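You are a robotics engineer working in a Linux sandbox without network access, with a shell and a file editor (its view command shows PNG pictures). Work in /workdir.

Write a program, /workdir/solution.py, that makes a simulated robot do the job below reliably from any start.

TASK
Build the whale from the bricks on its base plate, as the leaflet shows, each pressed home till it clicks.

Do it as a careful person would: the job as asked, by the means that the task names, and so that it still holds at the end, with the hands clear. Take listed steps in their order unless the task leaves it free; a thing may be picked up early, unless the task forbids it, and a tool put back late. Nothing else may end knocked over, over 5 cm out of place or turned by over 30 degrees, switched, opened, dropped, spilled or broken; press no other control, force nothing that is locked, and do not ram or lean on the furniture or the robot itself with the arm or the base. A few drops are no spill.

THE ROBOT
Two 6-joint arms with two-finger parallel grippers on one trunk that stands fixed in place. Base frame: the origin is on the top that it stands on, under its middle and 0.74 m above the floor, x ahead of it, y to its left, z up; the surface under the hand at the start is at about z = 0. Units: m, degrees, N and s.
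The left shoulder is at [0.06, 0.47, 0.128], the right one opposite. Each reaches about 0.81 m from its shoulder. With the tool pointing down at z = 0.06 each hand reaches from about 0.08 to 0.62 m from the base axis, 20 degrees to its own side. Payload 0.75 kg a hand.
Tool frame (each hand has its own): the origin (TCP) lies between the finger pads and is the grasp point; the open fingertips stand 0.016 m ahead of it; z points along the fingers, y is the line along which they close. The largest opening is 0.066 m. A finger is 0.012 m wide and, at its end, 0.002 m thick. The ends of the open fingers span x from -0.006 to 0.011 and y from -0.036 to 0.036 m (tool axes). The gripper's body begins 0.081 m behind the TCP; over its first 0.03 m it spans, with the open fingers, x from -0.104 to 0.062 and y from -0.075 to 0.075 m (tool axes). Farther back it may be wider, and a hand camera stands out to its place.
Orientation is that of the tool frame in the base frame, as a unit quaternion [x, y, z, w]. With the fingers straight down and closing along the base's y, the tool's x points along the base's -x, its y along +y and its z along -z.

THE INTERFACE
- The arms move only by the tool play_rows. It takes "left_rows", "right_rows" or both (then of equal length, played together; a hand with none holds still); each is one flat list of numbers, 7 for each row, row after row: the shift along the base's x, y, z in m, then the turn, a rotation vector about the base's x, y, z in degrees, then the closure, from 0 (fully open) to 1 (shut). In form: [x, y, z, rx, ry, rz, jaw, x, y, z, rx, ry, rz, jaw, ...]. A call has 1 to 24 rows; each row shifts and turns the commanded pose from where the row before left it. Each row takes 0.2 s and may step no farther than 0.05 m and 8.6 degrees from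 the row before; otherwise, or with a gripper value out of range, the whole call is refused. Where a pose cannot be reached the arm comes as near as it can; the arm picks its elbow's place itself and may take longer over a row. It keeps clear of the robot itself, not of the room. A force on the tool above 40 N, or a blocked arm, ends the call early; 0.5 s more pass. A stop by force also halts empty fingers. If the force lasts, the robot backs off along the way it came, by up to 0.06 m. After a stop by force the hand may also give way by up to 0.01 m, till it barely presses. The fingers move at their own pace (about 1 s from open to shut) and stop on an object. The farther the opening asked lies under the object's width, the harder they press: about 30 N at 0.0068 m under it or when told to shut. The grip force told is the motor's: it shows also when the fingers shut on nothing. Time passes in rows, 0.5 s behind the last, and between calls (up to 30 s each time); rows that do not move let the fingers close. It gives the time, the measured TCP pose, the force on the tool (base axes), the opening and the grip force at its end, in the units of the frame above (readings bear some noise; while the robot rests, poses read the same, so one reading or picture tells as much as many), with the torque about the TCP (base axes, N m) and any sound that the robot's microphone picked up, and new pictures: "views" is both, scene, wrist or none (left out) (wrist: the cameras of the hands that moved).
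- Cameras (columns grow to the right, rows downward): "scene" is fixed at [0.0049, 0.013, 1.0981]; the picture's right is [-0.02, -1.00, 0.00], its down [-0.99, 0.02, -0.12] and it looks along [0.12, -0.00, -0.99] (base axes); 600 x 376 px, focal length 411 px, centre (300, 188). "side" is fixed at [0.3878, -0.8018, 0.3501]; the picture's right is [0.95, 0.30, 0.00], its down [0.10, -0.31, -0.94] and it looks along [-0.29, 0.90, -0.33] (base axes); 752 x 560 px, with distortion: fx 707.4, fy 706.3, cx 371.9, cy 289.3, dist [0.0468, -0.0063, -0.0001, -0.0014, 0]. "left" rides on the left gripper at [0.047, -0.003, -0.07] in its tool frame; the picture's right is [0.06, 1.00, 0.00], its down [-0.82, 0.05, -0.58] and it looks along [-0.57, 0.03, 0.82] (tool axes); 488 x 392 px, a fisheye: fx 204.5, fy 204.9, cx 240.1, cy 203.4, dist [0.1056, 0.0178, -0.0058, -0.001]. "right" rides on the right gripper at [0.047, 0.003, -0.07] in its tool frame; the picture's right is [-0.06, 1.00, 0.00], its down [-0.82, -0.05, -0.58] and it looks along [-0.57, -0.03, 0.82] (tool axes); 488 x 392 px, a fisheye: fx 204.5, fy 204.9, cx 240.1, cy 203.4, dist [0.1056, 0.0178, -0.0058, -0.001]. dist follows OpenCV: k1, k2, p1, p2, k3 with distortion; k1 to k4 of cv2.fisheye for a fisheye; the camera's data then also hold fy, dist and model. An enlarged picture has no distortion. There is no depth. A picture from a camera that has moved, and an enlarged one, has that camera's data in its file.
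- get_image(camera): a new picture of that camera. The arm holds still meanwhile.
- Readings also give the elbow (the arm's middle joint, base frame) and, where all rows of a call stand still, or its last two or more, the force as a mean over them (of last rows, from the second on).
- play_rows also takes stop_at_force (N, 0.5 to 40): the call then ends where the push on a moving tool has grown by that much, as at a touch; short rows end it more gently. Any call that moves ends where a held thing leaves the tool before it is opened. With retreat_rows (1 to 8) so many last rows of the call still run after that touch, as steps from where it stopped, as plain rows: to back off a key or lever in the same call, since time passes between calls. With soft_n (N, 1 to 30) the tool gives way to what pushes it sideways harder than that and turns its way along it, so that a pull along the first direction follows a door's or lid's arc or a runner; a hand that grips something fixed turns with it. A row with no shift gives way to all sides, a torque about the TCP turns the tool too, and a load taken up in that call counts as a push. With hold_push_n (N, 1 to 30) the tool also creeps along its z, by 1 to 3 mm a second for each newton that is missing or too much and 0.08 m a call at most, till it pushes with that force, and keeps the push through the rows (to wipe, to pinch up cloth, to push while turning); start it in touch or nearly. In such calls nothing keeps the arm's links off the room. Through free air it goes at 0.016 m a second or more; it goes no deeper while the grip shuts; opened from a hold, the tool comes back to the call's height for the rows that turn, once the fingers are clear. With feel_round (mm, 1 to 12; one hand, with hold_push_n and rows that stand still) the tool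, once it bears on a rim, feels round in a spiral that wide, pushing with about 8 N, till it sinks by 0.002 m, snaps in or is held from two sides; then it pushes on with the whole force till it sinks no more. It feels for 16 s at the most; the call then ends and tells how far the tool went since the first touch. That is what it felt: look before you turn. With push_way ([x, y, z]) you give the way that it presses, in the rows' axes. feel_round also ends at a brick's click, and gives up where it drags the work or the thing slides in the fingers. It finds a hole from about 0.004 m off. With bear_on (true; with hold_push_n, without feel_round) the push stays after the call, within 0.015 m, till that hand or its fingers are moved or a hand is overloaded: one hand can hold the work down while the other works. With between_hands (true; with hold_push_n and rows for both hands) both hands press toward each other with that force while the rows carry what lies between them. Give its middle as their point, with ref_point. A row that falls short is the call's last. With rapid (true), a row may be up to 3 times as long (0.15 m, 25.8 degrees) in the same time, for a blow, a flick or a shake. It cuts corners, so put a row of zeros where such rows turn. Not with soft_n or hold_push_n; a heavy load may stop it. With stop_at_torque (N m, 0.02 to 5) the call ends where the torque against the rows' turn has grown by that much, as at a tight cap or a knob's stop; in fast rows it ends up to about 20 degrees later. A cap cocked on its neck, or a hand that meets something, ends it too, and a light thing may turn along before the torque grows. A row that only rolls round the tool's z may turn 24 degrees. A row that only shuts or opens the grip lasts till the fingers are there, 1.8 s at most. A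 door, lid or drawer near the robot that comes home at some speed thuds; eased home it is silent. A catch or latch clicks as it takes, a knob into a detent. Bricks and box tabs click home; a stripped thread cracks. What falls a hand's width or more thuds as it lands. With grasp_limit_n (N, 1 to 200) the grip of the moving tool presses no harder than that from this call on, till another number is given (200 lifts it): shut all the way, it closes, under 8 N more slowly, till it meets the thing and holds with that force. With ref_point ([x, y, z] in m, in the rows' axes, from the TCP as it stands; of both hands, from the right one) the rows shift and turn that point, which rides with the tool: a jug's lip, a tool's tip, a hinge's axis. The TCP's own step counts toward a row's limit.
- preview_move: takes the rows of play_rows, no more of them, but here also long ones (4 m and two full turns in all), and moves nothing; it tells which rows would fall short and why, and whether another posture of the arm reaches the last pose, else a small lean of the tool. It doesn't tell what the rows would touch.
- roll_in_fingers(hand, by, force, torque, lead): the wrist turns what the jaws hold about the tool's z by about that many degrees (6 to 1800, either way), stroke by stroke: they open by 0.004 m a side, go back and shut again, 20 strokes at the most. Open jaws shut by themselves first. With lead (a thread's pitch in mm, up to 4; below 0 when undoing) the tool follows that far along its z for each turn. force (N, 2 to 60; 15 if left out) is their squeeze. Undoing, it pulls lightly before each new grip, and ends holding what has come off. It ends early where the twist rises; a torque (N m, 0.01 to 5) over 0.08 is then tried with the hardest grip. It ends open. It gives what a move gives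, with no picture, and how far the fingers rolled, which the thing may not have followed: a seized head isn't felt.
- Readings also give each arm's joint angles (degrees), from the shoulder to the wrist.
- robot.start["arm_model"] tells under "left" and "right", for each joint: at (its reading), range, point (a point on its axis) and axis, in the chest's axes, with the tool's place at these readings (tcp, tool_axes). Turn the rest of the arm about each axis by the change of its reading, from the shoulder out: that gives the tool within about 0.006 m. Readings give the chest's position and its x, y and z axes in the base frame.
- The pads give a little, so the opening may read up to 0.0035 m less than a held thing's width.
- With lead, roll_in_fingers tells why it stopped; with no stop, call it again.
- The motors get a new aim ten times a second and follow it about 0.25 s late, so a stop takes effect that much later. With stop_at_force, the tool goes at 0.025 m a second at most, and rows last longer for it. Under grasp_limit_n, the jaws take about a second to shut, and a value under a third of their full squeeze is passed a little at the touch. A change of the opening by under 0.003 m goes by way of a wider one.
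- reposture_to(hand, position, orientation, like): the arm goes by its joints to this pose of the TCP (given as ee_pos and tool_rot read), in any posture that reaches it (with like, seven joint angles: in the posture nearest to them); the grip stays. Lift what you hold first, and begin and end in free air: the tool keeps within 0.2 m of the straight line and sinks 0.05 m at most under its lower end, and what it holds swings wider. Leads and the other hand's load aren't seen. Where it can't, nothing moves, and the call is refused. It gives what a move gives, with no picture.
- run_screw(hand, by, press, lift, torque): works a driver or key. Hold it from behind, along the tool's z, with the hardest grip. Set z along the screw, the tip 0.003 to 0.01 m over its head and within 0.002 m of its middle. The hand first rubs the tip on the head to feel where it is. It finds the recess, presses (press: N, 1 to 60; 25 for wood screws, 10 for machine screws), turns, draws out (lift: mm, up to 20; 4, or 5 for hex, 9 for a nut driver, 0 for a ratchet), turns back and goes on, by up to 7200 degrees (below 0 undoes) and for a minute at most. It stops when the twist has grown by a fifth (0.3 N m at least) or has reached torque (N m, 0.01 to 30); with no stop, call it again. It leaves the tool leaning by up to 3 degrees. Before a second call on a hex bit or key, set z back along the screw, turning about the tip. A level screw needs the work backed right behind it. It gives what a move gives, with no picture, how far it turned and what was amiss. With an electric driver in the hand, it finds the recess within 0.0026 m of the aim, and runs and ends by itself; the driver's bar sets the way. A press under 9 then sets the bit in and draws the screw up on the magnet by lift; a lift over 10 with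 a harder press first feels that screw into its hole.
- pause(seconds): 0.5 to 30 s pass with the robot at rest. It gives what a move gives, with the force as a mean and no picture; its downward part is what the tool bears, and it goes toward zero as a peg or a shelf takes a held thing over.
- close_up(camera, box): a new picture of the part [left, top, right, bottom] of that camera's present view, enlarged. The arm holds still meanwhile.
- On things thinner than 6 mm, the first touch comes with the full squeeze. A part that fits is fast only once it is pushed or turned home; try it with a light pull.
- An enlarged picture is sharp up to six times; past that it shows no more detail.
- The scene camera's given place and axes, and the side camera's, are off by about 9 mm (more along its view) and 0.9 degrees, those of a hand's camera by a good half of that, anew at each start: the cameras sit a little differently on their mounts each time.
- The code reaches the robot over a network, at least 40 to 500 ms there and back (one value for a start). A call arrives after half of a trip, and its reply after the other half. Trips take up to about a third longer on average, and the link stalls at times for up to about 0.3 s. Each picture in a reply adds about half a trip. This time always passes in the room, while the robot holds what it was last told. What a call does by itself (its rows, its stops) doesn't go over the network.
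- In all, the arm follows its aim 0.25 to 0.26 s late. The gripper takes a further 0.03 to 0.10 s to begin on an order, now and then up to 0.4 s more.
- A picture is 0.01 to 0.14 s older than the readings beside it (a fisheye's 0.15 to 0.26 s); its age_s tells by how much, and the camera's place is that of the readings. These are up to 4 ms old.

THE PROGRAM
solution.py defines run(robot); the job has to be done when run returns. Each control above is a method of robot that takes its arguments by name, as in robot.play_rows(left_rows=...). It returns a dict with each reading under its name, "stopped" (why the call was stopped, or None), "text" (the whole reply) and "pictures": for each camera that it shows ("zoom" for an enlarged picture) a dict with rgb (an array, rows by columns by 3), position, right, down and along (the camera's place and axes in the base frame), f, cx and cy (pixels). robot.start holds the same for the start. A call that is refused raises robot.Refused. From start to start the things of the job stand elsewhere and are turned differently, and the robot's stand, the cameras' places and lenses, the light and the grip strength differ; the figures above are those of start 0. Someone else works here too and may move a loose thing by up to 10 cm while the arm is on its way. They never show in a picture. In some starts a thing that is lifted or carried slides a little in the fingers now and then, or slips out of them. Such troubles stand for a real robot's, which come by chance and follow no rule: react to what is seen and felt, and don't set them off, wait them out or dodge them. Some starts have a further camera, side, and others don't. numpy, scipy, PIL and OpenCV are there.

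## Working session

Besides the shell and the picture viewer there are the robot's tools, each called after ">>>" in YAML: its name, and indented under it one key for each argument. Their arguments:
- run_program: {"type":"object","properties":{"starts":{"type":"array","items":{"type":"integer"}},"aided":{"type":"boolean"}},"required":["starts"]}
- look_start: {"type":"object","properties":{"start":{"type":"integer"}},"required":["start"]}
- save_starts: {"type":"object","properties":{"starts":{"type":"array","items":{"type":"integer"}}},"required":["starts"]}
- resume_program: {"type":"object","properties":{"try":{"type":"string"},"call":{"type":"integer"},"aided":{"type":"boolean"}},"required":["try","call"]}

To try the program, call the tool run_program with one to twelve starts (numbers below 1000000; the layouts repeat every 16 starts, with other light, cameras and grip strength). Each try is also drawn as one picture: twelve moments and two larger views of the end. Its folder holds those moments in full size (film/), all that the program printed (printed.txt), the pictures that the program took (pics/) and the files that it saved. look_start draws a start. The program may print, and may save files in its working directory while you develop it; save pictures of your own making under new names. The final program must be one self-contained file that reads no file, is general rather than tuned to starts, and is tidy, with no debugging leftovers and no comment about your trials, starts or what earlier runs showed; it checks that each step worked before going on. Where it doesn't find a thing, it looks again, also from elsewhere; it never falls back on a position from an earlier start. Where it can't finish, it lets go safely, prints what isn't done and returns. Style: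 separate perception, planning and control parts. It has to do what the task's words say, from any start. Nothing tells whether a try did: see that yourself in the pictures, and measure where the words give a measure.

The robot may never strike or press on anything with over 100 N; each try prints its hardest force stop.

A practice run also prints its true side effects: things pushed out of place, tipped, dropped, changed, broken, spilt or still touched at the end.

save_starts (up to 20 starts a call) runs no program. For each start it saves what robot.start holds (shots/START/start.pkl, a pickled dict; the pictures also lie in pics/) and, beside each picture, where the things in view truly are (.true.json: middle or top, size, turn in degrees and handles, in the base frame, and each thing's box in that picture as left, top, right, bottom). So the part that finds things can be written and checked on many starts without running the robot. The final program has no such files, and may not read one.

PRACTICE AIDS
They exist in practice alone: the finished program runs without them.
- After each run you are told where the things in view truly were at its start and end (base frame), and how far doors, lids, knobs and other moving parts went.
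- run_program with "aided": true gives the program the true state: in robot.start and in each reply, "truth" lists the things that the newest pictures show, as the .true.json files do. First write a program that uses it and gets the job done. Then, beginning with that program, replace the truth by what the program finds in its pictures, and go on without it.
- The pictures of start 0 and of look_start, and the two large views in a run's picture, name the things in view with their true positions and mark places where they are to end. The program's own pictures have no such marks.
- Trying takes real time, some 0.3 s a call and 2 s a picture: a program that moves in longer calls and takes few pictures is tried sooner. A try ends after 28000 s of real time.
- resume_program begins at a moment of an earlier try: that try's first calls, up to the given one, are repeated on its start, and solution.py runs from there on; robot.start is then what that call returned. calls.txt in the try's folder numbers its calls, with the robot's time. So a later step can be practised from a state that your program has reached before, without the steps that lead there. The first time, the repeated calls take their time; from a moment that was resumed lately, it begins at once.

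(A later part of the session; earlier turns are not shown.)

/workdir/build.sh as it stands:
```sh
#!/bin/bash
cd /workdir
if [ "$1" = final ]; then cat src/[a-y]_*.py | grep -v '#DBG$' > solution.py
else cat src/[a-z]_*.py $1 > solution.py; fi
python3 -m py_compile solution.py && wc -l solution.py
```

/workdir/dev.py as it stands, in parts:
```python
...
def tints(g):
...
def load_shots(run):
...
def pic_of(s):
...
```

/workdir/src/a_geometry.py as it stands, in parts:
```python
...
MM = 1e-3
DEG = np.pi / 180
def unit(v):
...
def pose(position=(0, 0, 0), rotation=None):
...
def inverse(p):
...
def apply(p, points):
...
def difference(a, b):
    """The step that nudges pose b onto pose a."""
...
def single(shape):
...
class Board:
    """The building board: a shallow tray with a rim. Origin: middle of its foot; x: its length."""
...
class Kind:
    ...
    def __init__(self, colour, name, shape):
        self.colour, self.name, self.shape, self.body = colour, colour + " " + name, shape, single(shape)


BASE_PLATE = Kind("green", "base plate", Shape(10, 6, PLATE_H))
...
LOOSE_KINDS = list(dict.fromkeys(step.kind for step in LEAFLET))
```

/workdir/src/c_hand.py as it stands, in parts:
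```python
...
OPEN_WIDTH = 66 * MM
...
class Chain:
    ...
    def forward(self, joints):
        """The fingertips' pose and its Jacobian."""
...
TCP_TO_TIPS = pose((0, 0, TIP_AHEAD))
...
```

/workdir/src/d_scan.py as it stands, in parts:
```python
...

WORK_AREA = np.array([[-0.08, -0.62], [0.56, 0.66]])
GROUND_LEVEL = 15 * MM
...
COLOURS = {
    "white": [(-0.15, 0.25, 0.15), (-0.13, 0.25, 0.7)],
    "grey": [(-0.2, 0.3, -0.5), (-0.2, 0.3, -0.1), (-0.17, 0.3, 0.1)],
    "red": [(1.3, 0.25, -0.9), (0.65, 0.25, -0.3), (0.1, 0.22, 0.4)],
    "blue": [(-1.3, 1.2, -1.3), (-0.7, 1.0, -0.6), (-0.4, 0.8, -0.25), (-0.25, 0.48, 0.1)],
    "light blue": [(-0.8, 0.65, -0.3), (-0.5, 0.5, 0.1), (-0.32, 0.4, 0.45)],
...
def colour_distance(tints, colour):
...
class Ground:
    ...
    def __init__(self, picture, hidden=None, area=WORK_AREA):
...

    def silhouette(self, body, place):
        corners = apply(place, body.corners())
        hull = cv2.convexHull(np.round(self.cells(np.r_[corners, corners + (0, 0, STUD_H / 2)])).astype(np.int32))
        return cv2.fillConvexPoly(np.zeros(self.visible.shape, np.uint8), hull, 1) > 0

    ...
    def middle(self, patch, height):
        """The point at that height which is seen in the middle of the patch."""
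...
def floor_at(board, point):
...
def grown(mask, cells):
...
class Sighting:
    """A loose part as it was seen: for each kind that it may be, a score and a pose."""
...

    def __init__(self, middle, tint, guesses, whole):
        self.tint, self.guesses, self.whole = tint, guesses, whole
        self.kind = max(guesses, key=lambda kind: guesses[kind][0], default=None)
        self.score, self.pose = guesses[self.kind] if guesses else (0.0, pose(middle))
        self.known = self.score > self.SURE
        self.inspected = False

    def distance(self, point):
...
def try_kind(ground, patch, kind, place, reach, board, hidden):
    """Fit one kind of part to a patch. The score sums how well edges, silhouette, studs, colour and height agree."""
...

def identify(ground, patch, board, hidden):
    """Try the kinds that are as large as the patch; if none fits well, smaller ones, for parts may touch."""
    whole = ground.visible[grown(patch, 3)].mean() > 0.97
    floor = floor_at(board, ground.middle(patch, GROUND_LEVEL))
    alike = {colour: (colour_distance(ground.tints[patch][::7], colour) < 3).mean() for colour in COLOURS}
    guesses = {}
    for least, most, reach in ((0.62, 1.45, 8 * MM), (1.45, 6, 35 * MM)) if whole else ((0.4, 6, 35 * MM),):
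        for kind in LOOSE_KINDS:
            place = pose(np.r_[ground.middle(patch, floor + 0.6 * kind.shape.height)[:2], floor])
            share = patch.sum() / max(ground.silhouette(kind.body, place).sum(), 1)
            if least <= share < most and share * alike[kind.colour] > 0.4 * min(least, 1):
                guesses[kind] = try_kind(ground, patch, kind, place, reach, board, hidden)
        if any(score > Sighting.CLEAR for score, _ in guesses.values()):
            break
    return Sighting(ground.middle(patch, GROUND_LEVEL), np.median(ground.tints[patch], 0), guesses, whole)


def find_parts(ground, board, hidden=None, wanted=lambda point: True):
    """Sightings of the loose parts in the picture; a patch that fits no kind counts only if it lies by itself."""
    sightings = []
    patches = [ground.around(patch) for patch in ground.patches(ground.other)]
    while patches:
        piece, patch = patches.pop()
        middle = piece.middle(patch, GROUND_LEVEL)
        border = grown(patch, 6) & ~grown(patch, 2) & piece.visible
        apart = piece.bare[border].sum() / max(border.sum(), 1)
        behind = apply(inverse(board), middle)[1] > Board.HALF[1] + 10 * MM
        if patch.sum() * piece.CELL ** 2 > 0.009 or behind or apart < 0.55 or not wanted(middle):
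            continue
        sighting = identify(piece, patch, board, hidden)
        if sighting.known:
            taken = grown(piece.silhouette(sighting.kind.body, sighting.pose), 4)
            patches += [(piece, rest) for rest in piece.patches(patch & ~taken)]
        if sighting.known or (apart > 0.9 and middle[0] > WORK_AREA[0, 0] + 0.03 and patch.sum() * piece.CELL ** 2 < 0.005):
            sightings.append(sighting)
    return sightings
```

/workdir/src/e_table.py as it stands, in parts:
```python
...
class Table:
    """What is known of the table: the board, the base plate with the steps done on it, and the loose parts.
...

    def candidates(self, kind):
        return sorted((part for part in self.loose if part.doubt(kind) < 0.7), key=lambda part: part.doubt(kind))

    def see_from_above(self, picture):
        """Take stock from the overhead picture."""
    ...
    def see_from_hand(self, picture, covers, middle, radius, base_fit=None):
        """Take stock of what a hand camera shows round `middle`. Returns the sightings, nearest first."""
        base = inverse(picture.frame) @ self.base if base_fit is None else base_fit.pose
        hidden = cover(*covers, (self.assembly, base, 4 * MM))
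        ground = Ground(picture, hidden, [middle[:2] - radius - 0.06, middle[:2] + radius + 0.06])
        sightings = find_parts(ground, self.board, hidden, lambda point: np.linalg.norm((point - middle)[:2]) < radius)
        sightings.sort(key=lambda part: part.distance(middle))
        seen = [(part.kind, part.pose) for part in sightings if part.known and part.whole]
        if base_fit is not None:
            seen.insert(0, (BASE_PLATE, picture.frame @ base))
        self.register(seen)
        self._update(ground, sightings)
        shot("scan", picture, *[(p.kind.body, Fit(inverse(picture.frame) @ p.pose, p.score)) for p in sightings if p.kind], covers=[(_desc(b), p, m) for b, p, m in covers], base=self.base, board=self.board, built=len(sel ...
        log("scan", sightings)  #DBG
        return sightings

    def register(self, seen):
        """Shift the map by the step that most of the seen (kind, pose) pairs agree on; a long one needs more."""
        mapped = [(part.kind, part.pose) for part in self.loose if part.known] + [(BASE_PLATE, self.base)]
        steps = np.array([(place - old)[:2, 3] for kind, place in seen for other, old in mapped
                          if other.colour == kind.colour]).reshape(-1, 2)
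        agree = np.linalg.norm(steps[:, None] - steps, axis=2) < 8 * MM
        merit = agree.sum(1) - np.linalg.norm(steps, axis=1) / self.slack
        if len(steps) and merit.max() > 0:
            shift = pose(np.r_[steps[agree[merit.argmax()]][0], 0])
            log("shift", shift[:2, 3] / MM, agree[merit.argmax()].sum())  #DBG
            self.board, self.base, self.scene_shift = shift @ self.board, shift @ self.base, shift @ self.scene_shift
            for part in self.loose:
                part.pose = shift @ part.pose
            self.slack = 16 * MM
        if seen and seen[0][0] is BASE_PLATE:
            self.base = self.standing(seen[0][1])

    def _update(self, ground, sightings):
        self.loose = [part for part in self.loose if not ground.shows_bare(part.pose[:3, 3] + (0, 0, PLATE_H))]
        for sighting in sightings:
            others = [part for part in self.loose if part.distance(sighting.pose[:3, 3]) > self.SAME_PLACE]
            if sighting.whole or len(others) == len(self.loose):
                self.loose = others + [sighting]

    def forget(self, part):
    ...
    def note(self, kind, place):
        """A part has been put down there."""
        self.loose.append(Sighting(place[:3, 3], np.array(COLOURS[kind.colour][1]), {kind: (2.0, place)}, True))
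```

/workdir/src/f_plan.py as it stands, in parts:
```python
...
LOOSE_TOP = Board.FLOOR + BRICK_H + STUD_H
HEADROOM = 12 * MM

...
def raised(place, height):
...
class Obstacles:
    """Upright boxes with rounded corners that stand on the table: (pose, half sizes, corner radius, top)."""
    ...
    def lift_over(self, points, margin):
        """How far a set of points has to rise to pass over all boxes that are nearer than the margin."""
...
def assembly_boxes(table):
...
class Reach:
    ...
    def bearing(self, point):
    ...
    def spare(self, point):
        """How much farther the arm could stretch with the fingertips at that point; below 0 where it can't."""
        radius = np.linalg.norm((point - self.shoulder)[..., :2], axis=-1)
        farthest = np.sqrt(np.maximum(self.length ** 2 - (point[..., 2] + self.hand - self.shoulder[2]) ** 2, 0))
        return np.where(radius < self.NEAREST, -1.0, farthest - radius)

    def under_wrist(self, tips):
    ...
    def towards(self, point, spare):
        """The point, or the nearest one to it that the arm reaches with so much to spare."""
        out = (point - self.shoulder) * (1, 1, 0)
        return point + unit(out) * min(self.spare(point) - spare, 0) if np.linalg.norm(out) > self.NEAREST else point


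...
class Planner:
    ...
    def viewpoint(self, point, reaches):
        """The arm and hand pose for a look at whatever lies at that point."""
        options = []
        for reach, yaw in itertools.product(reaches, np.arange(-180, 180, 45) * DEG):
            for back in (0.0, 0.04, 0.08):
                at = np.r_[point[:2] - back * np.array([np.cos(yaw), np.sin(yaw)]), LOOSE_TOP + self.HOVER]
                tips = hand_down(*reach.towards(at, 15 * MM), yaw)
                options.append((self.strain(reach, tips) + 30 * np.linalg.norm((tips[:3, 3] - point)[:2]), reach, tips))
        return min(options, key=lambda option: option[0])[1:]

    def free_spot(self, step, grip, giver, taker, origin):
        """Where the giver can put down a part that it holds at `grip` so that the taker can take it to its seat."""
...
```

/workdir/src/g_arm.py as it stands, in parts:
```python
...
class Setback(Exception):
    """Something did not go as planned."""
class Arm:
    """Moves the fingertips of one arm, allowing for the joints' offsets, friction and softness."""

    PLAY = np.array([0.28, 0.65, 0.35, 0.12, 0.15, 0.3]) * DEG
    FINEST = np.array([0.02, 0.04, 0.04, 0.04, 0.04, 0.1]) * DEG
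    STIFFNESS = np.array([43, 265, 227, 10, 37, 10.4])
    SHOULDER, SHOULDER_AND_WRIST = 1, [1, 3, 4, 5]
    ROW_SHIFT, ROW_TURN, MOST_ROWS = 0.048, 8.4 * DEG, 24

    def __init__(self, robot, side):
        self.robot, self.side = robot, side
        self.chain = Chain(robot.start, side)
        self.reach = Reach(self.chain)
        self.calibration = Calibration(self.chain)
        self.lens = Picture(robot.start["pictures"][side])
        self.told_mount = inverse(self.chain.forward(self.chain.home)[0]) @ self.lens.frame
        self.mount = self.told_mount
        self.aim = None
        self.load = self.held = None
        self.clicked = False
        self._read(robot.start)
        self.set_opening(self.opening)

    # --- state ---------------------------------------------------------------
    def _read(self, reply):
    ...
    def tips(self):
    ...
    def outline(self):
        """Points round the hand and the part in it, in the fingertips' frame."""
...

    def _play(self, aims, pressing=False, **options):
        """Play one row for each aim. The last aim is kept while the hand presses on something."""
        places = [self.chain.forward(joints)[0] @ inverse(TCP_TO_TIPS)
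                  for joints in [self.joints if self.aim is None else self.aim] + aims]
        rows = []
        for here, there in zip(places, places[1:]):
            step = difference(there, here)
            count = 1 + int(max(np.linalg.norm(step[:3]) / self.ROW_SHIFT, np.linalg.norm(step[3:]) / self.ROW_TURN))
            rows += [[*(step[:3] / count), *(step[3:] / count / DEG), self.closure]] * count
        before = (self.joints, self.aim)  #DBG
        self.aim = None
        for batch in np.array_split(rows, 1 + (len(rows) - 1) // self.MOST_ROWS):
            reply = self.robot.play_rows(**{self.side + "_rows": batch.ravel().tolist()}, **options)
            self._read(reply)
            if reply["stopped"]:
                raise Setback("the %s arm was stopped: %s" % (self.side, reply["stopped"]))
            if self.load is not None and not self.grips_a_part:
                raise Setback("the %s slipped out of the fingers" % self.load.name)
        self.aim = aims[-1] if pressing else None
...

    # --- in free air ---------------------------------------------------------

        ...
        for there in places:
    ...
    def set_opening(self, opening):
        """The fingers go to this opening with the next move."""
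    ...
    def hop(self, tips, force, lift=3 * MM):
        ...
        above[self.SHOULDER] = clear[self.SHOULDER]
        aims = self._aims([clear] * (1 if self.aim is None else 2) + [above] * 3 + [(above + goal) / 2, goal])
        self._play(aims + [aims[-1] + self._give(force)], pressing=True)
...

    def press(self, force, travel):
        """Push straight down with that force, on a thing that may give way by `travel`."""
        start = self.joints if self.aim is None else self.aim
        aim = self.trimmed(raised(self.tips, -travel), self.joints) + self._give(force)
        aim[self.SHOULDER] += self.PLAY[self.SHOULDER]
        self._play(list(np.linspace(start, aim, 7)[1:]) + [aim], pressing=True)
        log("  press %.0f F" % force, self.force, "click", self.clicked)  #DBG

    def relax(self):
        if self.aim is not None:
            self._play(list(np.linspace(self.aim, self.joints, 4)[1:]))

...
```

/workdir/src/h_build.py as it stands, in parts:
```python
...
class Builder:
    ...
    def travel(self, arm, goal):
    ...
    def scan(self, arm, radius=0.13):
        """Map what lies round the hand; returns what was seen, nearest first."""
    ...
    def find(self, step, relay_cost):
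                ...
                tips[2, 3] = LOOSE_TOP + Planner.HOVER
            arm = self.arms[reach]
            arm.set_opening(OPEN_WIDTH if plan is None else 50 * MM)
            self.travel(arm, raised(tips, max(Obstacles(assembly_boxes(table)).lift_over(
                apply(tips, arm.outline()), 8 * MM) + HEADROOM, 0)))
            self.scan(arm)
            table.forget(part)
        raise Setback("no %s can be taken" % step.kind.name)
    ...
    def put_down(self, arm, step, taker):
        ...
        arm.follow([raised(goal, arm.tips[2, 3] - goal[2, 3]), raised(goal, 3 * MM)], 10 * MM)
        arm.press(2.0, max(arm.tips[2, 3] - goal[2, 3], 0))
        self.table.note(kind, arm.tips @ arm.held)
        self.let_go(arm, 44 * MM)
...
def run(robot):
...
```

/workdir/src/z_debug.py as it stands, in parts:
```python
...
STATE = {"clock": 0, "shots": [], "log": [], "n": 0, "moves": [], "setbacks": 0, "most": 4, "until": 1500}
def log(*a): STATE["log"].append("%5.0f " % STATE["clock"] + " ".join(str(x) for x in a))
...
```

```bash
cd /workdir && python3 - <<'EOF'
def sub(f,*pairs):
    s=open(f).read()
    for a,b in zip(pairs[::2],pairs[1::2]):
        assert s.count(a)==1,(f,s.count(a),a)
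        s=s.replace(a,b)
    open(f,'w').write(s)
open('ed.py','w').write('''def sub(f,*pairs):
    f='/workdir/src/'+f;s=open(f).read()
    for a,b in zip(pairs[::2],pairs[1::2]):
        assert s.count(a)==1,(f,s.count(a),a)
        s=s.replace(a,b)
    open(f,'w').write(s)
def between(f,a,b,new):
    f='/workdir/src/'+f;s=open(f).read();i=s.index(a);j=s.index(b,i+1) if b else len(s)
    open(f,'w').write(s[:i]+new+s[j:])
''')
from ed import *
sub('g_arm.py',
'''    SHOULDER, SHOULDER_AND_WRIST''','''    SAG = np.array([0, 1.85, 1.8, 0, 0, 0]) * DEG
    SHOULDER, SHOULDER_AND_WRIST''',
'''        self.aim = None
        self.load = self.held = None
        self.clicked = False
        self._read(robot.start)
''','''        self.load = self.held = None
        self.clicked = self.pressing = False
        self._read(robot.start)
        self.aim = self.joints
''')
between('g_arm.py','    def _play(','    # --- in free air','''    def _command(self, aim):
        """The pose to command for an aim: shoulder and elbow sag in proportion to their levers."""
        return self.chain.forward(aim + self.SAG * self.chain.forward(aim)[1][2])[0] @ inverse(TCP_TO_TIPS)

    def _play(self, aims, pressing=False, **options):
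        """Play one row for each aim. In free air, a part of the miss that is left corrects the aim as it is known."""
        places = [self._command(aim) for aim in [self.aim] + aims]
        rows = []
        for here, there in zip(places, places[1:]):
            step = difference(there, here)
            count = 1 + int(max(np.linalg.norm(step[:3]) / self.ROW_SHIFT, np.linalg.norm(step[3:]) / self.ROW_TURN))
            rows += [[*(step[:3] / count), *(step[3:] / count / DEG), self.closure]] * count
        before = (self.joints, self.aim)  #DBG
        self.pressing = False
        for batch in np.array_split(rows, 1 + (len(rows) - 1) // self.MOST_ROWS):
            reply = self.robot.play_rows(**{self.side + "_rows": batch.ravel().tolist()}, **options)
            self._read(reply)
            self.aim = self.joints
            if reply["stopped"]:
                raise Setback("the %s arm was stopped: %s" % (self.side, reply["stopped"]))
            if self.load is not None and not self.grips_a_part:
                raise Setback("the %s slipped out of the fingers" % self.load.name)
        self.pressing = pressing
        self.aim = aims[-1] if pressing else self.joints + np.clip(0.4 * (aims[-1] - self.joints), -self.PLAY, self.PLAY)
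        STATE["moves"].append((self.side, STATE["clock"], before, np.array(aims), self.joints, pressing, self.force))  #DBG

''')
sub('g_arm.py','(1 if self.aim is None else 2)','(1 + self.pressing)',
'        start = self.joints if self.aim is None else self.aim\n','',
'np.linspace(start, aim, 7)','np.linspace(self.aim, aim, 7)',
'        if self.aim is not None:\n','        if self.pressing:\n')
sub('f_plan.py','''        return np.where(radius < self.NEAREST, -1.0, farthest - radius)
''','''        outwards = self.bearing(point) * np.sign(self.shoulder[1])
        return np.where((radius < self.NEAREST) | (outwards < -135 * DEG) | (outwards > 50 * DEG), -1.0, farthest - radius)
''','HEADROOM = 12 * MM','HEADROOM = 14 * MM')
between('d_scan.py','def identify(','def find_parts(','''def identify(ground, patch, board, hidden):
    """Try the kinds that are as large as the patch; if none fits well, smaller ones, for parts may touch."""
    floor = floor_at(board, ground.middle(patch, GROUND_LEVEL))
    alike = {colour: (colour_distance(ground.tints[patch][::7], colour) < 3).mean() for colour in COLOURS}
    guesses = {}
    for least, most, reach in ((0.62, 1.45, 8 * MM), (1.45, 6, 35 * MM)) if ground.shows_all(patch) else ((0.4, 6, 35 * MM),):
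        for kind in LOOSE_KINDS:
            place = pose(np.r_[ground.middle(patch, floor + 0.6 * kind.shape.height)[:2], floor])
            share = patch.sum() / max(ground.silhouette(kind.body, place).sum(), 1)
            if least <= share < most and share * alike[kind.colour] > 0.4 * min(least, 1):
                guesses[kind] = try_kind(ground, patch, kind, place, reach, board, hidden)
        if any(score > Sighting.CLEAR for score, _ in guesses.values()):
            break
    sighting = Sighting(ground.middle(patch, GROUND_LEVEL), np.median(ground.tints[patch], 0), guesses)
    if sighting.known:
        patch = patch & grown(ground.silhouette(sighting.kind.body, sighting.pose), 13)
    sighting.whole = ground.shows_all(patch)
    return sighting


''')
sub('d_scan.py','''    def silhouette(''','''    def shows_all(self, patch):
        return self.visible[grown(patch, 3)].mean() > 0.97

    def silhouette(''',
'''    def __init__(self, middle, tint, guesses, whole):
        self.tint, self.guesses, self.whole = tint, guesses, whole
''','''    def __init__(self, middle, tint, guesses):
        self.tint, self.guesses = tint, guesses
''','        self.inspected = False\n','        self.whole, self.inspected = True, False\n',
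'wanted=lambda point: True):','wanted=lambda point, whole: True):',
'''        behind = apply(inverse(board), middle)[1] > Board.HALF[1] + 10 * MM
        if patch.sum() * piece.CELL ** 2 > 0.009 or behind or apart < 0.55 or not wanted(middle):
''','''        area = patch.sum() * piece.CELL ** 2
        behind = apply(inverse(board), middle)[1] > Board.HALF[1] + 10 * MM
        if area > 0.009 or behind or apart < 0.55 or not wanted(middle, piece.shows_all(patch)):
''',
'''(apart > 0.9 and middle[0] > WORK_AREA[0, 0] + 0.03 and patch.sum() * piece.CELL ** 2 < 0.005)''','''(apart > 0.9 and area < 0.005 and sighting.whole)''',
'WORK_AREA = np.array([[-0.08, -0.62], [0.56, 0.66]])','WORK_AREA = np.array([[-0.1, -0.56], [0.56, 0.66]])')
sub('e_table.py','''        sightings = find_parts(ground, self.board, hidden, lambda point: np.linalg.norm((point - middle)[:2]) < radius)
''','''
        def wanted(point, whole):
            away = np.linalg.norm((point - middle)[:2])
            return away < (radius if whole or not self.parts_near(point, 45 * MM) else 45 * MM)

        sightings = find_parts(ground, self.board, hidden, wanted)
''','''            others = [part for part in self.loose if part.distance(sighting.pose[:3, 3]) > self.SAME_PLACE]
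            if sighting.whole or len(others) == len(self.loose):
                self.loose = others + [sighting]
''','''            same = self.parts_near(sighting.pose[:3, 3], self.SAME_PLACE if sighting.whole else 45 * MM)
            if sighting.whole or not same:
                self.loose = [part for part in self.loose if part not in same] + [sighting]
''','''    def candidates(self, kind):''','''    def parts_near(self, point, distance):
        return [part for part in self.loose if part.distance(point) < distance]

    def candidates(self, kind):''','{kind: (2.0, place)}, True))','{kind: (2.0, place)}))',
'''                          if other.colour == kind.colour]''','''                          if other.shape.columns == kind.shape.columns and other.hue == kind.hue]''')
sub('a_geometry.py','''        self.colour, self.name, self.shape, self.body = colour, colour + " " + name, shape, single(shape)
''','''        self.colour, self.name, self.shape, self.body = colour, colour + " " + name, shape, single(shape)
        self.hue = "white" if colour == "grey" else colour
''')
sub('h_build.py','''        arm.press(2.0, max(arm.tips[2, 3] - goal[2, 3], 0))
''','''        if arm.tips[2, 3] - goal[2, 3] > 7 * MM:
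            raise Setback("something lies under the %s" % kind.name)
        arm.press(2.0, max(arm.tips[2, 3] - goal[2, 3], 0))
''')
EOF
cat > ov.py <<'EOF'
LEAFLET=LEAFLET[:3]
STATE["until"]=600
EOF
./build.sh ov.py; OMP_NUM_THREADS=1 python3 t18.py | head -1
```

```text
2047 solution.py
multiprocessing.pool.RemoteTraceback: 
"""
Traceback (most recent call last):
  File "/workdir/t18.py", line 5, in one
    S=find_parts(g,e['board'],hid,lambda q:np.linalg.norm((q-m)[:2])<.13);dt=time.time()-t0
  File "/workdir/src/d_scan.py", line 276, in find_parts
    if area > 0.009 or behind or apart < 0.55 or not wanted(middle, piece.shows_all(patch)):
                                                     ~~~~~~^^^^^^^^^^^^^^^^^^^^^^^^^^^^^^^^
TypeError: one.<locals>.<lambda>() takes 1 positional argument but 2 were given
"""

The above exception was the direct cause of the following exception:

Traceback (most recent call last):
  File "/workdir/t18.py", line 16, in <module>
    with Pool(2) as P: R=P.map(one,list(cases()))
                         ~~~~~^^^^^^^^^^^^^^^^^^^
TypeError: one.<locals>.<lambda>() takes 1 positional argument but 2 were given
```

```bash
cd /workdir && sed -i 's/lambda q:np/lambda q,w:np/' t18.py && python3 - <<'EOF'
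from ed import *
sub('f_plan.py','''        out = (point - self.shoulder) * (1, 1, 0)
        return point + unit(out) * min(self.spare(point) - spare, 0) if np.linalg.norm(out) > self.NEAREST else point
''','''        short = spare - self.spare(point)
        return point - unit((point - self.shoulder) * (1, 1, 0)) * short if 0 < short < 1 else point
''','''        return min(options, key=lambda option: option[0])[1:]

    def free_spot''','''        cost, reach, tips = min(options, key=lambda option: option[0])
        return (reach, tips) if cost < np.inf else (None, None)

    def free_spot''','''that point."""
        options = []
        for reach, yaw''','''that point; None where there is none."""
        options = []
        for reach, yaw''')
sub('h_build.py','''            arm = self.arms[reach]
            arm.set_opening(OPEN_WIDTH if plan is None else 50 * MM)
            self.travel(arm, raised(tips, max(Obstacles(assembly_boxes(table)).lift_over(
                apply(tips, arm.outline()), 8 * MM) + HEADROOM, 0)))
            self.scan(arm)
''','''            if reach is not None:
                arm = self.arms[reach]
                arm.set_opening(OPEN_WIDTH)
                lift = Obstacles(assembly_boxes(table)).lift_over(apply(tips, arm.outline()), 8 * MM)
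                self.travel(arm, raised(tips, max(lift + HEADROOM, 0)))
                self.scan(arm)
''')
EOF
./build.sh ov.py
```

```text
2049 solution.py
```

>>> run_program:
  starts: [34,40]

```text
start 34: the program ran to its end; ended at 615 s after 259 calls; force stops 0; side effects: none; picture: runs/020_start34/film.png
truly, at the start (base frame, m): light green base plate middle [0.304, 0.008, 0.013], turned 175.0 degrees; white two-by-four brick middle [0.121, 0.157, 0.012], turned 130.0 degrees; white two-by-three brick middle [0.358, 0.122, 0.02], turned 169.0 degrees; grey two-by-six building plate middle [0.14, -0.087, 0.005], turned -146.0 degrees; red two-by-two building plate middle [0.18, 0.003, 0.005], turned -161.0 degrees; blue two-by-four building plate middle [0.363, 0.479, 0.005], turned 8.0 degrees; blue two-by-four brick middle [0.093, -0.245, 0.012], turned -120.0 degrees; blue two-by-two sloped brick middle [0.169, 0.373, 0.012], turned -115.0 degrees; blue two-by-two brick middle [0.317, -0.313, 0.02], turned 30.0 degrees; grey two-by-four building plate middle [0.268, 0.155, 0.013], turned -154.0 degrees; blue two-by-two sloped brick middle [0.405, 0.371, 0.02], turned -152.0 degrees; light blue round brick middle [0.414, 0.186, 0.02], turned -172.0 degrees; white round plate middle [0.405, -0.291, 0.013], turned 135.0 degrees; building board middle [0.335, 0.02, 0.007], turned -90.0 degrees; whale leaflet middle [0.599, 0.012, 0.133], turned -92.0 degrees
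truly, at the end (base frame, m): light green base plate middle [0.292, -0.365, 0.023], turned 92.0 degrees; white two-by-four brick middle [0.29, -0.336, 0.042], turned 92.0 degrees; white two-by-three brick middle [0.293, -0.394, 0.034], turned 92.0 degrees; grey two-by-six building plate middle [0.291, -0.354, 0.052], turned -178.0 degrees; red two-by-two building plate middle [0.18, 0.003, 0.005], turned -161.0 degrees; blue two-by-four building plate middle [0.363, 0.479, 0.005], turned 8.0 degrees; blue two-by-four brick middle [0.093, -0.245, 0.012], turned -120.0 degrees; blue two-by-two sloped brick middle [0.169, 0.373, 0.012], turned -115.0 degrees; blue two-by-two brick middle [0.316, -0.286, 0.02], turned 24.0 degrees; grey two-by-four building plate middle [0.268, 0.155, 0.013], turned -154.0 degrees; blue two-by-two sloped brick middle [0.405, 0.371, 0.02], turned -152.0 degrees; light blue round brick middle [0.414, 0.186, 0.02], turned -172.0 degrees; white round plate middle [0.405, -0.291, 0.013], turned 135.0 degrees; building board middle [0.335, 0.02, 0.007], turned -90.0 degrees
Setback: the base plate is not where it was

start 40: the program ran to its end; ended at 604 s after 258 calls; force stops 0; side effects: none; picture: runs/020_start40/film.png
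truly, at the start (base frame, m): light green base plate middle [0.273, -0.027, 0.013], turned -103.0 degrees; white two-by-four brick middle [0.354, 0.139, 0.02], turned 173.0 degrees; white two-by-three brick middle [0.155, 0.104, 0.012], turned -118.0 degrees; grey two-by-six building plate middle [0.393, -0.27, 0.013], turned 67.0 degrees; red two-by-two building plate middle [0.412, -0.09, 0.013], turned 180.0 degrees; blue two-by-four building plate middle [0.38, 0.476, 0.005], turned 10.0 degrees; blue two-by-four brick middle [0.421, -0.171, 0.02], turned -28.0 degrees; blue two-by-two sloped brick middle [0.206, 0.465, 0.012], turned -179.0 degrees; blue two-by-two brick middle [0.259, -0.297, 0.02], turned -134.0 degrees; grey two-by-four building plate middle [0.406, 0.24, 0.013], turned -112.0 degrees; blue two-by-two sloped brick middle [0.239, 0.141, 0.02], turned 66.0 degrees; light blue round brick middle [0.145, 0.205, 0.012], turned 96.0 degrees; white round plate middle [0.406, -0.038, 0.013], turned 76.0 degrees; building board middle [0.335, 0.02, 0.007], turned -90.0 degrees; whale leaflet middle [0.612, 0.049, 0.133], turned -90.0 degrees
truly, at the end (base frame, m): light green base plate middle [0.348, -0.373, 0.019], turned -97.0 degrees; white two-by-four brick middle [0.352, -0.341, 0.03], turned 83.0 degrees; white two-by-three brick middle [0.345, -0.397, 0.037], turned -97.0 degrees; grey two-by-six building plate middle [0.35, -0.356, 0.044], turned -7.0 degrees; red two-by-two building plate middle [0.412, -0.09, 0.013], turned 180.0 degrees; blue two-by-four building plate middle [0.38, 0.476, 0.005], turned 10.0 degrees; blue two-by-four brick middle [0.421, -0.171, 0.02], turned -28.0 degrees; blue two-by-two sloped brick middle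 [0.206, 0.465, 0.012], turned -179.0 degrees; blue two-by-two brick middle [0.259, -0.297, 0.02], turned -135.0 degrees; grey two-by-four building plate middle [0.406, 0.24, 0.013], turned -112.0 degrees; blue two-by-two sloped brick middle [0.239, 0.141, 0.02], turned 66.0 degrees; light blue round brick middle [0.145, 0.205, 0.012], turned 96.0 degrees; white round plate middle [0.406, -0.038, 0.013], turned 76.0 degrees
Setback: the base plate is not where it was
Setback: no grey 2x6 plate is to be found
Setback: no grey 2x6 plate is to be found
```

```bash
cd /workdir; sed -n '/STEP 0/,$p' runs/020_start34/log.txt | grep -v "^ *[0-9]* *#" | cut -c1-175 | head -150
```

```text
   79 ==== STEP 0 white 2x4 brick
   79 travel right (300 -479 200.0 y-0 t0.0)
   90   follow right n22 miss (0.6 -3.2 -0.2 | 0.3 0.5 -0.3) F [-2.2  0.5 -1.7]
   90 travel left (124 158 66.4 y-49 t0.0)
   95   follow left n18 miss (-1.0 0.1 0.6 | -0.2 0.2 0.0) F [-0.5  2.  -1.4]
   95 shift [-12.8   -7.02] 1
   95 scan [white 2x4 brick 1.91 (111 151 -0.3 y130 t0.3)]
   95 plan left open 0.046 centred True direct True
   99   follow left n6 miss (0.2 0.8 -1.2 | 0.3 0.4 -0.1) F [-0.2 -3.5 -0.8]
   99 take 0.67 (0.4 -0.8 -0.4 | 0.3 -0.2 0.1) [-0.   -0.22 -0.38  3.06  1.87 -0.84]
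  102   follow left n6 miss (0.3 -2.4 0.2 | -0.2 0.2 -0.0) F [ 0.1 -1.8 -0.9]
  103   trim miss (-0.3 1.4 0.1 | 0.8 0.2 -0.1)
  105 grip 30.4 (-0.0 0.7 -0.0 | 0.6 0.1 -0.1)
  106   follow left n3 miss (0.5 -1.1 -0.5 | 0.2 -0.1 0.4) F [-1.7  2.6 -2. ]
  106   held 0.58 slid (0.8 0.3 0.0 | -0.4 0.3 -0.3) at [1.45 0.25 8.21]
  106 travel left (264 5 42.6 y-5 t1.2)
  110   follow left n12 miss (1.0 0.4 2.2 | -0.4 -0.3 -0.1) F [-2.6  5.6 -2.5]
  110   held 0.60 slid (-0.0 0.2 -0.0 | -0.5 -0.1 -0.0) at [1.45 0.41 8.2 ]
  110 shift [-1.1  -2.84] 1
  110 hover 0.67 (-1.1 -2.8 0.2 | 0.0 -0.1 -1.0) [ 0.   -0.15 -0.51  3.16  1.85 -0.53]
  110 lies (0.2 -1.8 17.9 | -0.8 -0.3 1.1) aside 2.30
  114   follow left n5 miss (-0.8 0.9 -0.5 | 0.3 0.2 -0.1) F [ 0.6 -1.6  0.3]
  114   held 0.57 slid (0.0 -0.1 -0.0 | 0.3 -0.0 -0.0) at [1.45 0.31 8.18]
  114   base 0.64 moved (-0.3 0.9 -0.3 | 0.1 -0.1 0.0)
  114 lies (-1.2 1.4 8.9 | 0.7 0.3 0.0) aside 1.82
  117   hop way [ 0.    0.51  0.    0.1   0.21 -0.05] left [ 0.03 -0.13  0.12  0.02 -0.07 -0.06] F [-0.3  1.3  3.5]
  117   held 0.59 slid (-0.0 0.1 -0.1 | -0.2 -0.1 0.0) at [1.42 0.37 8.1 ]
  117   base 0.64 moved (0.2 0.1 -0.3 | -0.0 -0.0 0.0)
  117 lies (0.1 -0.2 3.8 | -0.1 -0.1 0.0) aside 0.20
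  117 heard: click
  119   press 29 F [ 1.8 -1.5 30.8] click True
  124   follow left n4 miss (1.0 -1.7 3.2 | -0.2 -0.2 0.1) F [ 1.1 -5.  -1.1]
  124   base 0.63 moved (-0.4 -0.0 0.4 | 0.0 0.0 -0.2)
  124 SURE 0.64 (0.2 -0.0 0.4 | 0.2 -0.1 -0.1) click True
  124 ==== STEP 1 white 2x3 brick
  124 travel left (361 132 66.4 y-45 t0.0)
  128   follow left n13 miss (-0.8 -0.8 -2.0 | 0.2 -0.3 -0.1) F [ 1.3 -0.4 -0.7]
  128 scan [white 2x3 brick 1.87 (349 110 9.6 y169 t0.5)]
  128 plan left open 0.046 centred True direct True
  128 travel left (349 110 68.2 y-11 t0.0)
  133   follow left n10 miss (0.4 0.9 -0.3 | -0.3 0.0 0.2) F [-1.2  1.4 -1.3]
  135   follow left n4 miss (-0.4 1.6 -2.5 | -0.1 0.1 -0.1) F [-1.4  2.2 -0.8]
  135 take 0.77 (0.6 2.3 -0.4 | -0.2 -0.3 -0.1) [ 0.   -0.15 -0.51  3.16  1.85 -0.53]
  137   follow left n6 miss (0.8 -0.2 0.4 | 0.3 0.1 -0.1) F [ 2.2 -4.2  0.3]
  139 grip 30.5 (0.3 -0.1 0.4 | 0.3 0.2 0.0)
  140   follow left n3 miss (1.4 -1.0 1.4 | -0.2 -0.0 0.0) F [ 0.9 -0.9 -0.9]
  140   held 0.70 slid (-0.2 0.2 -0.0 | -0.1 0.0 -0.2) at [-0.49  0.16  7.77]
  140 travel left (317 -1 59.6 y-6 t0.4)
  143   follow left n8 miss (-0.5 -0.2 -0.8 | 0.2 0.2 0.0) F [-0.2  0.4 -0.2]
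  143   held 0.74 slid (0.0 0.0 0.0 | 0.0 0.2 0.0) at [-0.45  0.16  7.77]
  143 shift [-0.68 -0.67] 1
  143 hover 0.67 (-0.7 -0.7 -0.0 | 0.0 0.1 -0.2) [ 0.   -0.14 -0.49  3.17  1.86 -0.65]
  143 lies (-0.9 -1.2 38.0 | 0.3 0.2 0.2) aside 1.51
  147   follow left n7 miss (-0.6 -0.8 0.4 | -0.2 -0.2 -0.3) F [-2.5  3.9  0.7]
  147   held 0.68 slid (-0.1 0.1 -0.2 | -0.2 -0.4 -0.0) at [-0.54  0.22  7.57]
  147   base 0.63 moved (2.1 -1.8 -0.4 | -0.5 -0.3 0.1)
  147 lies (-2.7 -1.1 7.9 | -0.3 0.9 0.2) aside 3.01
  149   hop way [ 0.    0.38  0.    0.75 -0.02 -0.39] left [ 0.03 -0.23  0.47  0.03 -0.37  0.16] F [-1.1  0.4  8.8]
  149   held 0.62 slid (-0.0 -0.1 0.1 | 0.1 -0.1 0.1) at [-0.56  0.15  7.62]
  149   base 0.63 moved (-1.3 1.9 0.2 | 0.5 0.3 0.0)
  149 lies (-1.8 2.0 4.5 | 0.2 0.4 -0.2) aside 2.75
  152   hop way [0.   0.32 0.   0.08 0.68 0.17] left [-0.   -0.4   0.59  0.03 -0.29  0.02] F [-3.   5.8  4.9]
  152   held 0.58 slid (0.1 0.0 -0.1 | -0.1 0.1 -0.0) at [-0.46  0.17  7.5 ]
  152   base 0.61 moved (0.6 -0.6 -0.1 | 0.0 0.0 0.0)
  152 lies (0.0 -0.1 3.7 | -0.5 -0.1 -0.0) aside 0.06
  152 heard: click
  154   press 24 F [ 1.8 -1.1 26.7] click True
  158   follow left n4 miss (0.6 0.5 5.9 | -0.3 -0.4 0.1) F [ 1.2 -4.1 -0.8]
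  158   base 0.65 moved (-0.4 -0.7 0.0 | 0.0 -0.1 -0.1)
  158 SURE 0.65 (-0.0 -0.0 0.4 | -0.5 0.2 -0.0) click True
  158 ==== STEP 2 grey 2x6 plate
  158 travel left (300 479 200.0 y-0 t0.0)
  165   follow left n23 miss (-0.4 0.9 -5.0 | 0.7 0.4 0.3) F [-1.5 -0.7 -0.6]
  165 travel right (131 -98 66.4 y34 t0.0)
  171   follow right n20 miss (-0.1 2.5 2.5 | 0.0 -0.0 0.2) F [-0.7 -3.8 -0.8]
  171 scan [grey 2x6 plate 2.02 (146 -85 0.9 y35 t0.3)]
  171 plan right open 0.046 centred True direct True
  176   follow right n6 miss (-1.1 -1.1 0.5 | -0.0 0.1 -0.2) F [ 0.   3.9 -0.1]
  176 take 0.69 (-0.2 -0.2 -0.3 | 0.1 -0.4 -0.0) [-0.    0.21  0.14 -0.97 -0.65 -2.19]
  178   follow right n5 miss (-0.7 2.5 -0.6 | 0.3 -0.1 -0.0) F [-1.2 -2.1 -1.3]
  179   trim miss (-0.2 -1.1 0.5 | -0.5 -0.2 -0.0)
  181 grip 30.8 (-0.6 -0.2 0.3 | -0.2 -0.1 -0.0)
  182   follow right n3 miss (0.2 0.7 0.6 | 0.1 -0.0 0.0) F [ 1.4  3.2 -0.6]
  182   held 0.63 slid (-0.2 -0.1 0.3 | -0.1 -0.3 0.1) at [ 0.32 -0.1   2.35]
  182 travel right (278 1 56.0 y84 t0.4)
  186   follow right n14 miss (-0.7 1.4 -0.5 | 0.3 -0.3 0.5) F [-1.  -4.5 -1.6]
  186   held 0.64 slid (0.1 0.1 -0.0 | -0.6 0.3 -0.1) at [0.42 0.04 2.32]
  186 hover 0.58 (14.3 10.3 -0.0 | 0.5 0.0 1.2) [ 0.    0.19  0.19 -0.94 -0.51 -2.04]
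  186 lies (-12.3 12.8 21.1 | 0.7 1.2 -1.7) aside 18.81
  190   follow right n7 miss (2.2 -2.8 -0.1 | -0.4 -0.2 0.1) F [-2.5 -3.7 -0.9]
  190   held 0.57 slid (0.2 -0.0 -0.3 | 0.3 0.2 0.0) at [ 0.6  -0.    2.05]
  190   base 0.62 moved (-0.5 -0.8 0.1 | -0.3 0.0 -0.0)
  190 lies (3.0 2.6 8.3 | -0.3 -0.5 0.0) aside 3.94
  193   hop way [ 0.    0.43  0.   -0.94  0.32  0.2 ] left [ 0.08 -0.14 -0.01 -0.03 -0.06  0.35] F [-0.8 -2.7  4.4]
  193   held 0.61 slid (-0.1 -0.0 0.1 | -0.0 -0.2 -0.0) at [ 0.49 -0.02  2.17]
  193   base 0.63 moved (0.2 -0.2 0.1 | 0.1 -0.0 0.2)
  193 lies (0.1 0.1 3.2 | -0.7 0.6 0.1) aside 0.17
  193 heard: click
  195   press 18 F [ 3.6  5.7 21. ] click True
  196 heard: pop
  199   follow right n4 miss (0.5 1.2 4.1 | 0.4 -0.1 0.2) F [ 4.6  9.5 -0.8]
  199   base 0.22 moved (-4.4 -0.1 2.1 | -0.8 0.5 -0.0)
  199 SETBACK the base plate is not where it was
  204   follow right n3 miss (0.8 1.0 3.8 | 0.3 -0.2 -0.3) F [-2.3 -5.4 -3.1]
  204 scan []
  204 travel right (300 -479 200.0 y-0 t0.0)
  214   follow right n23 miss (-1.4 -1.5 -6.0 | 0.4 0.9 -0.1) F [-2.4  0.5 -1.4]
  214 scene board 0.74 (327 9 0.0 y-89 t0.0) base 0.25 (308 9 8.0 y176 t0.0) [blue 2x4 plate 1.92 (353 476 -1.0 y9 t0.7), blue sloped brick 1.74 (396 368 8.5 y-151 t0.7), blue
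  214 travel right (366 -553 66.4 y-0 t0.0)
  214 heard: thud
  238   follow right n7 miss (1.7 -2.7 -2.9 | 0.1 -0.3 0.0) F [-2.3  0.7 -1.1]
  238 scan []
  238 travel right (300 -479 200.0 y-0 t0.0)
  244   follow right n7 miss (0.7 2.0 -0.8 | 0.2 0.7 0.1) F [-3.1 -0.1 -1.6]
  244 scene board 0.71 (328 12 0.0 y-89 t0.0) base 0.39 (308 9 8.0 y176 t0.0) [blue 2x2 brick 1.41 (315 -326 13.4 y31 t1.1), blue 2x4 plate 1.91 (353 476 -1.1 y9 t0.7), blue s
  244 travel left (380 420 130.0 y-0 t0.0)
  263   follow left n7 miss (-1.1 1.4 0.3 | 0.0 -0.3 0.0) F [-0.7 -1.  -0.3]
  263 shift [ 9.9  -7.23] 1
  263 scan [blue 2x4 plate 1.87 (363 469 1.5 y8 t0.3)]
  263 travel left (300 479 200.0 y-0 t0.0)
  267   follow left n8 miss (-1.5 -0.1 -1.9 | 0.1 0.4 -0.2) F [ 0.4  0.  -0.3]
  267 travel right (240 -440 130.0 y-0 t0.0)
  269   follow right n6 miss (-4.9 0.5 -3.2 | -0.1 0.5 -0.1) F [-0.2  1.   0.8]
  269 scan []
  269 travel right (380 -420 130.0 y-0 t0.0)
  277   follow right n9 miss (-0.5 -1.6 2.2 | 0.1 -0.5 -0.2) F [-0.5  0.  -1.4]
  277 scan [white round plate 1.52 (407 -294 6.6 y46 t0.2)]
  277 travel right (70 -240 130.0 y90 t0.0)
  282   follow right n18 miss (-0.6 2.1 3.1 | 0.3 -0.2 0.1) F [-0.7 -1.5 -3.5]
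  282 scan [blue 2x4 brick 1.68 (96 -241 -0.8 y61 t0.9)]
  282 travel right (300 -479 200.0 y-0 t0.0)
  291   follow right n21 miss (0.9 -1.3 0.6 | 0.0 -0.1 -0.1) F [ 0.9  0.5 -1.2]
  291 travel left (360 220 130.0 y-45 t0.0)
  294   follow left n14 miss (1.0 -1.6 1.3 | -0.4 -0.0 0.1) F [-1.   0.9 -1.6]
  294 shift [-10.23  -0.15] 1
  294 scan [light blue round brick 1.69 (407 173 10.6 y98 t1.0)]
  294 travel left (300 479 200.0 y-0 t0.0)
  299   follow left n14 miss (0.9 1.9 -2.3 | -0.0 0.5 -0.1) F [-0.9  0.3  0.2]
  299 travel right (130 -70 130.0 y90 t0.0)
  304   follow right n21 miss (0.6 1.6 1.9 | -0.1 0.2 0.2) F [ 0.  -2.9 -0.7]
  304 scan [red 2x2 plate 1.30 (183 8 -2.9 y20 t0.7)]
  304 travel right (360 -220 130.0 y45 t0.0)
  311   follow right n14 miss (1.5 -0.2 -1.7 | 0.0 -0.0 0.2) F [ 0.3  0.5 -1.1]
  311 shift [13.73  4.53] 1
  311 scan [? 0.00 (320 -280 15.0 y0 t0.0), white round plate 1.67 (410 -290 9.2 y46 t0.4)]
  311 travel right (320 -280 66.4 y45 t0.0)
  314   follow right n6 miss (-2.5 -4.1 1.0 | -0.3 0.3 -0.3) F [ 4.9  4.3 -0.7]
  314 scan [? 0.00 (322 -274 15.0 y0 t0.0)]
  314 travel right (300 -479 200.0 y-0 t0.0)
  320   follow right n12 miss (1.2 0.4 -2.4 | -0.1 -0.0 -0.0) F [-1.8  1.9 -1.1]
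```

```bash
cd /workdir && cat > lg.sh <<'EOF'
#!/bin/bash
# usage: lg.sh run_startN [pattern]  -> condensed log
grep -E "${2:-STEP|lies|heard|SURE|SETBACK|plan|put down|press}" runs/$1/log.txt | sed 's/  */ /g' | cut -c1-${3:-130}
EOF
chmod +x lg.sh; ./lg.sh 020_start40 | head -50; grep -n "" runs/020_start34/calls.txt | sed -n '84,92p' | cut -c1-260
```

```text
 76 ==== STEP 0 white 2x4 brick
 88 plan left open 0.046 centred True direct True
 102 lies (4.7 -8.1 21.1 | -0.1 -0.4 -1.7) aside 10.18
 106 lies (0.0 0.9 8.1 | -0.1 -0.0 -0.1) aside 0.96
 108 lies (0.1 0.1 3.7 | -0.2 -0.3 0.1) aside 0.14
 108 heard: click
 111 press 29 F [ 0.2 -0.1 29.8] click True
 115 SURE 0.66 (-0.0 -0.0 0.2 | -0.1 -0.1 0.1) click True
 115 ==== STEP 1 white 2x3 brick
 119 plan left open 0.046 centred True direct True
 133 lies (-0.7 -6.3 39.3 | -0.1 -0.4 0.3) aside 6.46
 137 lies (-1.3 1.5 4.9 | -0.5 0.9 -0.1) aside 2.01
 140 lies (0.4 -0.0 4.2 | -0.8 0.6 0.3) aside 0.50
 140 heard: click
 143 press 24 F [-0.1 -0.2 23.9] click True
 147 SURE 0.58 (0.2 0.0 0.5 | -0.4 -0.4 0.2) click True
 147 ==== STEP 2 grey 2x6 plate
 159 plan right open 0.046 centred True direct True
 177 lies (3.7 -1.0 19.9 | -0.3 0.4 1.5) aside 4.47
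 181 lies (0.9 2.2 8.4 | 0.8 -0.3 -0.0) aside 2.44
 184 lies (0.6 0.9 4.0 | 0.4 -0.2 0.0) aside 1.06
 187 lies (0.2 0.1 3.1 | 0.1 -0.0 -0.0) aside 0.22
 187 heard: click
 189 press 18 F [-0.6 -1.4 18.6] click True
 191 heard: pop
 193 SETBACK the base plate is not where it was
 210 heard: thud
 398 SETBACK no grey 2x6 plate is to be found
 560 SETBACK no grey 2x6 plate is to be found
84:84 175.9 s close_up
85:85 178.0 s play_rows
86:86 179.2 s play_rows
87:87 180.6 s play_rows
88:88 182.1 s play_rows
89:89 182.2 s close_up
90:90 186.1 s play_rows
91:91 186.2 s close_up
92:92 189.9 s play_rows
```

```bash
cd /workdir && cat > t25.py <<'EOF'
from t15 import *
import cProfile,pstats
s=load_shots('019_start46')[0];p=pic_of(s);tb=Table()
cProfile.run('tb.see_from_above(p)','v/prof');pstats.Stats('v/prof').sort_stats('cumtime').print_stats(22)
EOF
OMP_NUM_THREADS=1 python3 t25.py | grep -v "^$" | cut -c1-130 | sed 's/.workdir.src.//'
```

```text
Mon Dec 21 21:40:00 2026    v/prof
         2692979 function calls (2688175 primitive calls) in 35.923 seconds
   Ordered by: cumulative time
   List reduced from 314 to 22 due to restriction <22>
   ncalls  tottime  percall  cumtime  percall filename:lineno(function)
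        1    0.000    0.000   35.923   35.923 {built-in method builtins.exec}
        1    0.000    0.000   35.923   35.923 <string>:1(<module>)
        1    0.003    0.003   35.923   35.923 e_table.py:35(see_from_above)
        1    0.009    0.009   29.401   29.401 d_scan.py:265(find_parts)
       18    0.024    0.001   29.330    1.629 d_scan.py:245(identify)
       81    0.032    0.000   29.076    0.359 d_scan.py:223(try_kind)
       81    0.010    0.000   28.857    0.356 d_scan.py:114(fit_standing)
       85    0.731    0.009   21.355    0.251 b_fit.py:140(search_edges)
      336    1.846    0.005   12.413    0.037 b_fit.py:89(fit_edges)
     2516    0.382    0.000    9.072    0.004 a_geometry.py:206(edges)
     1853    9.001    0.005    9.001    0.005 {matchTemplate}
     3591    0.211    0.000    8.381    0.002 a_geometry.py:199(hides)
24948/20152    0.022    0.000    8.300    0.000 {built-in method builtins.max}
     3327    3.948    0.001    7.852    0.002 a_geometry.py:151(hides)
      324    0.005    0.000    7.393    0.023 d_scan.py:119(<genexpr>)
      765    0.095    0.000    5.867    0.008 b_fit.py:63(visible_edges)
      811    0.048    0.000    5.324    0.007 c_hand.py:40(hidden)
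     2516    1.494    0.001    5.033    0.002 a_geometry.py:120(edges)
    91333    4.608    0.000    4.608    0.000 {method 'reduce' of 'numpy.ufunc' objects}
    38453    0.096    0.000    3.637    0.000 {method 'sum' of 'numpy.ndarray' objects}
        1    0.004    0.004    2.920    2.920 d_scan.py:129(find_board)
```

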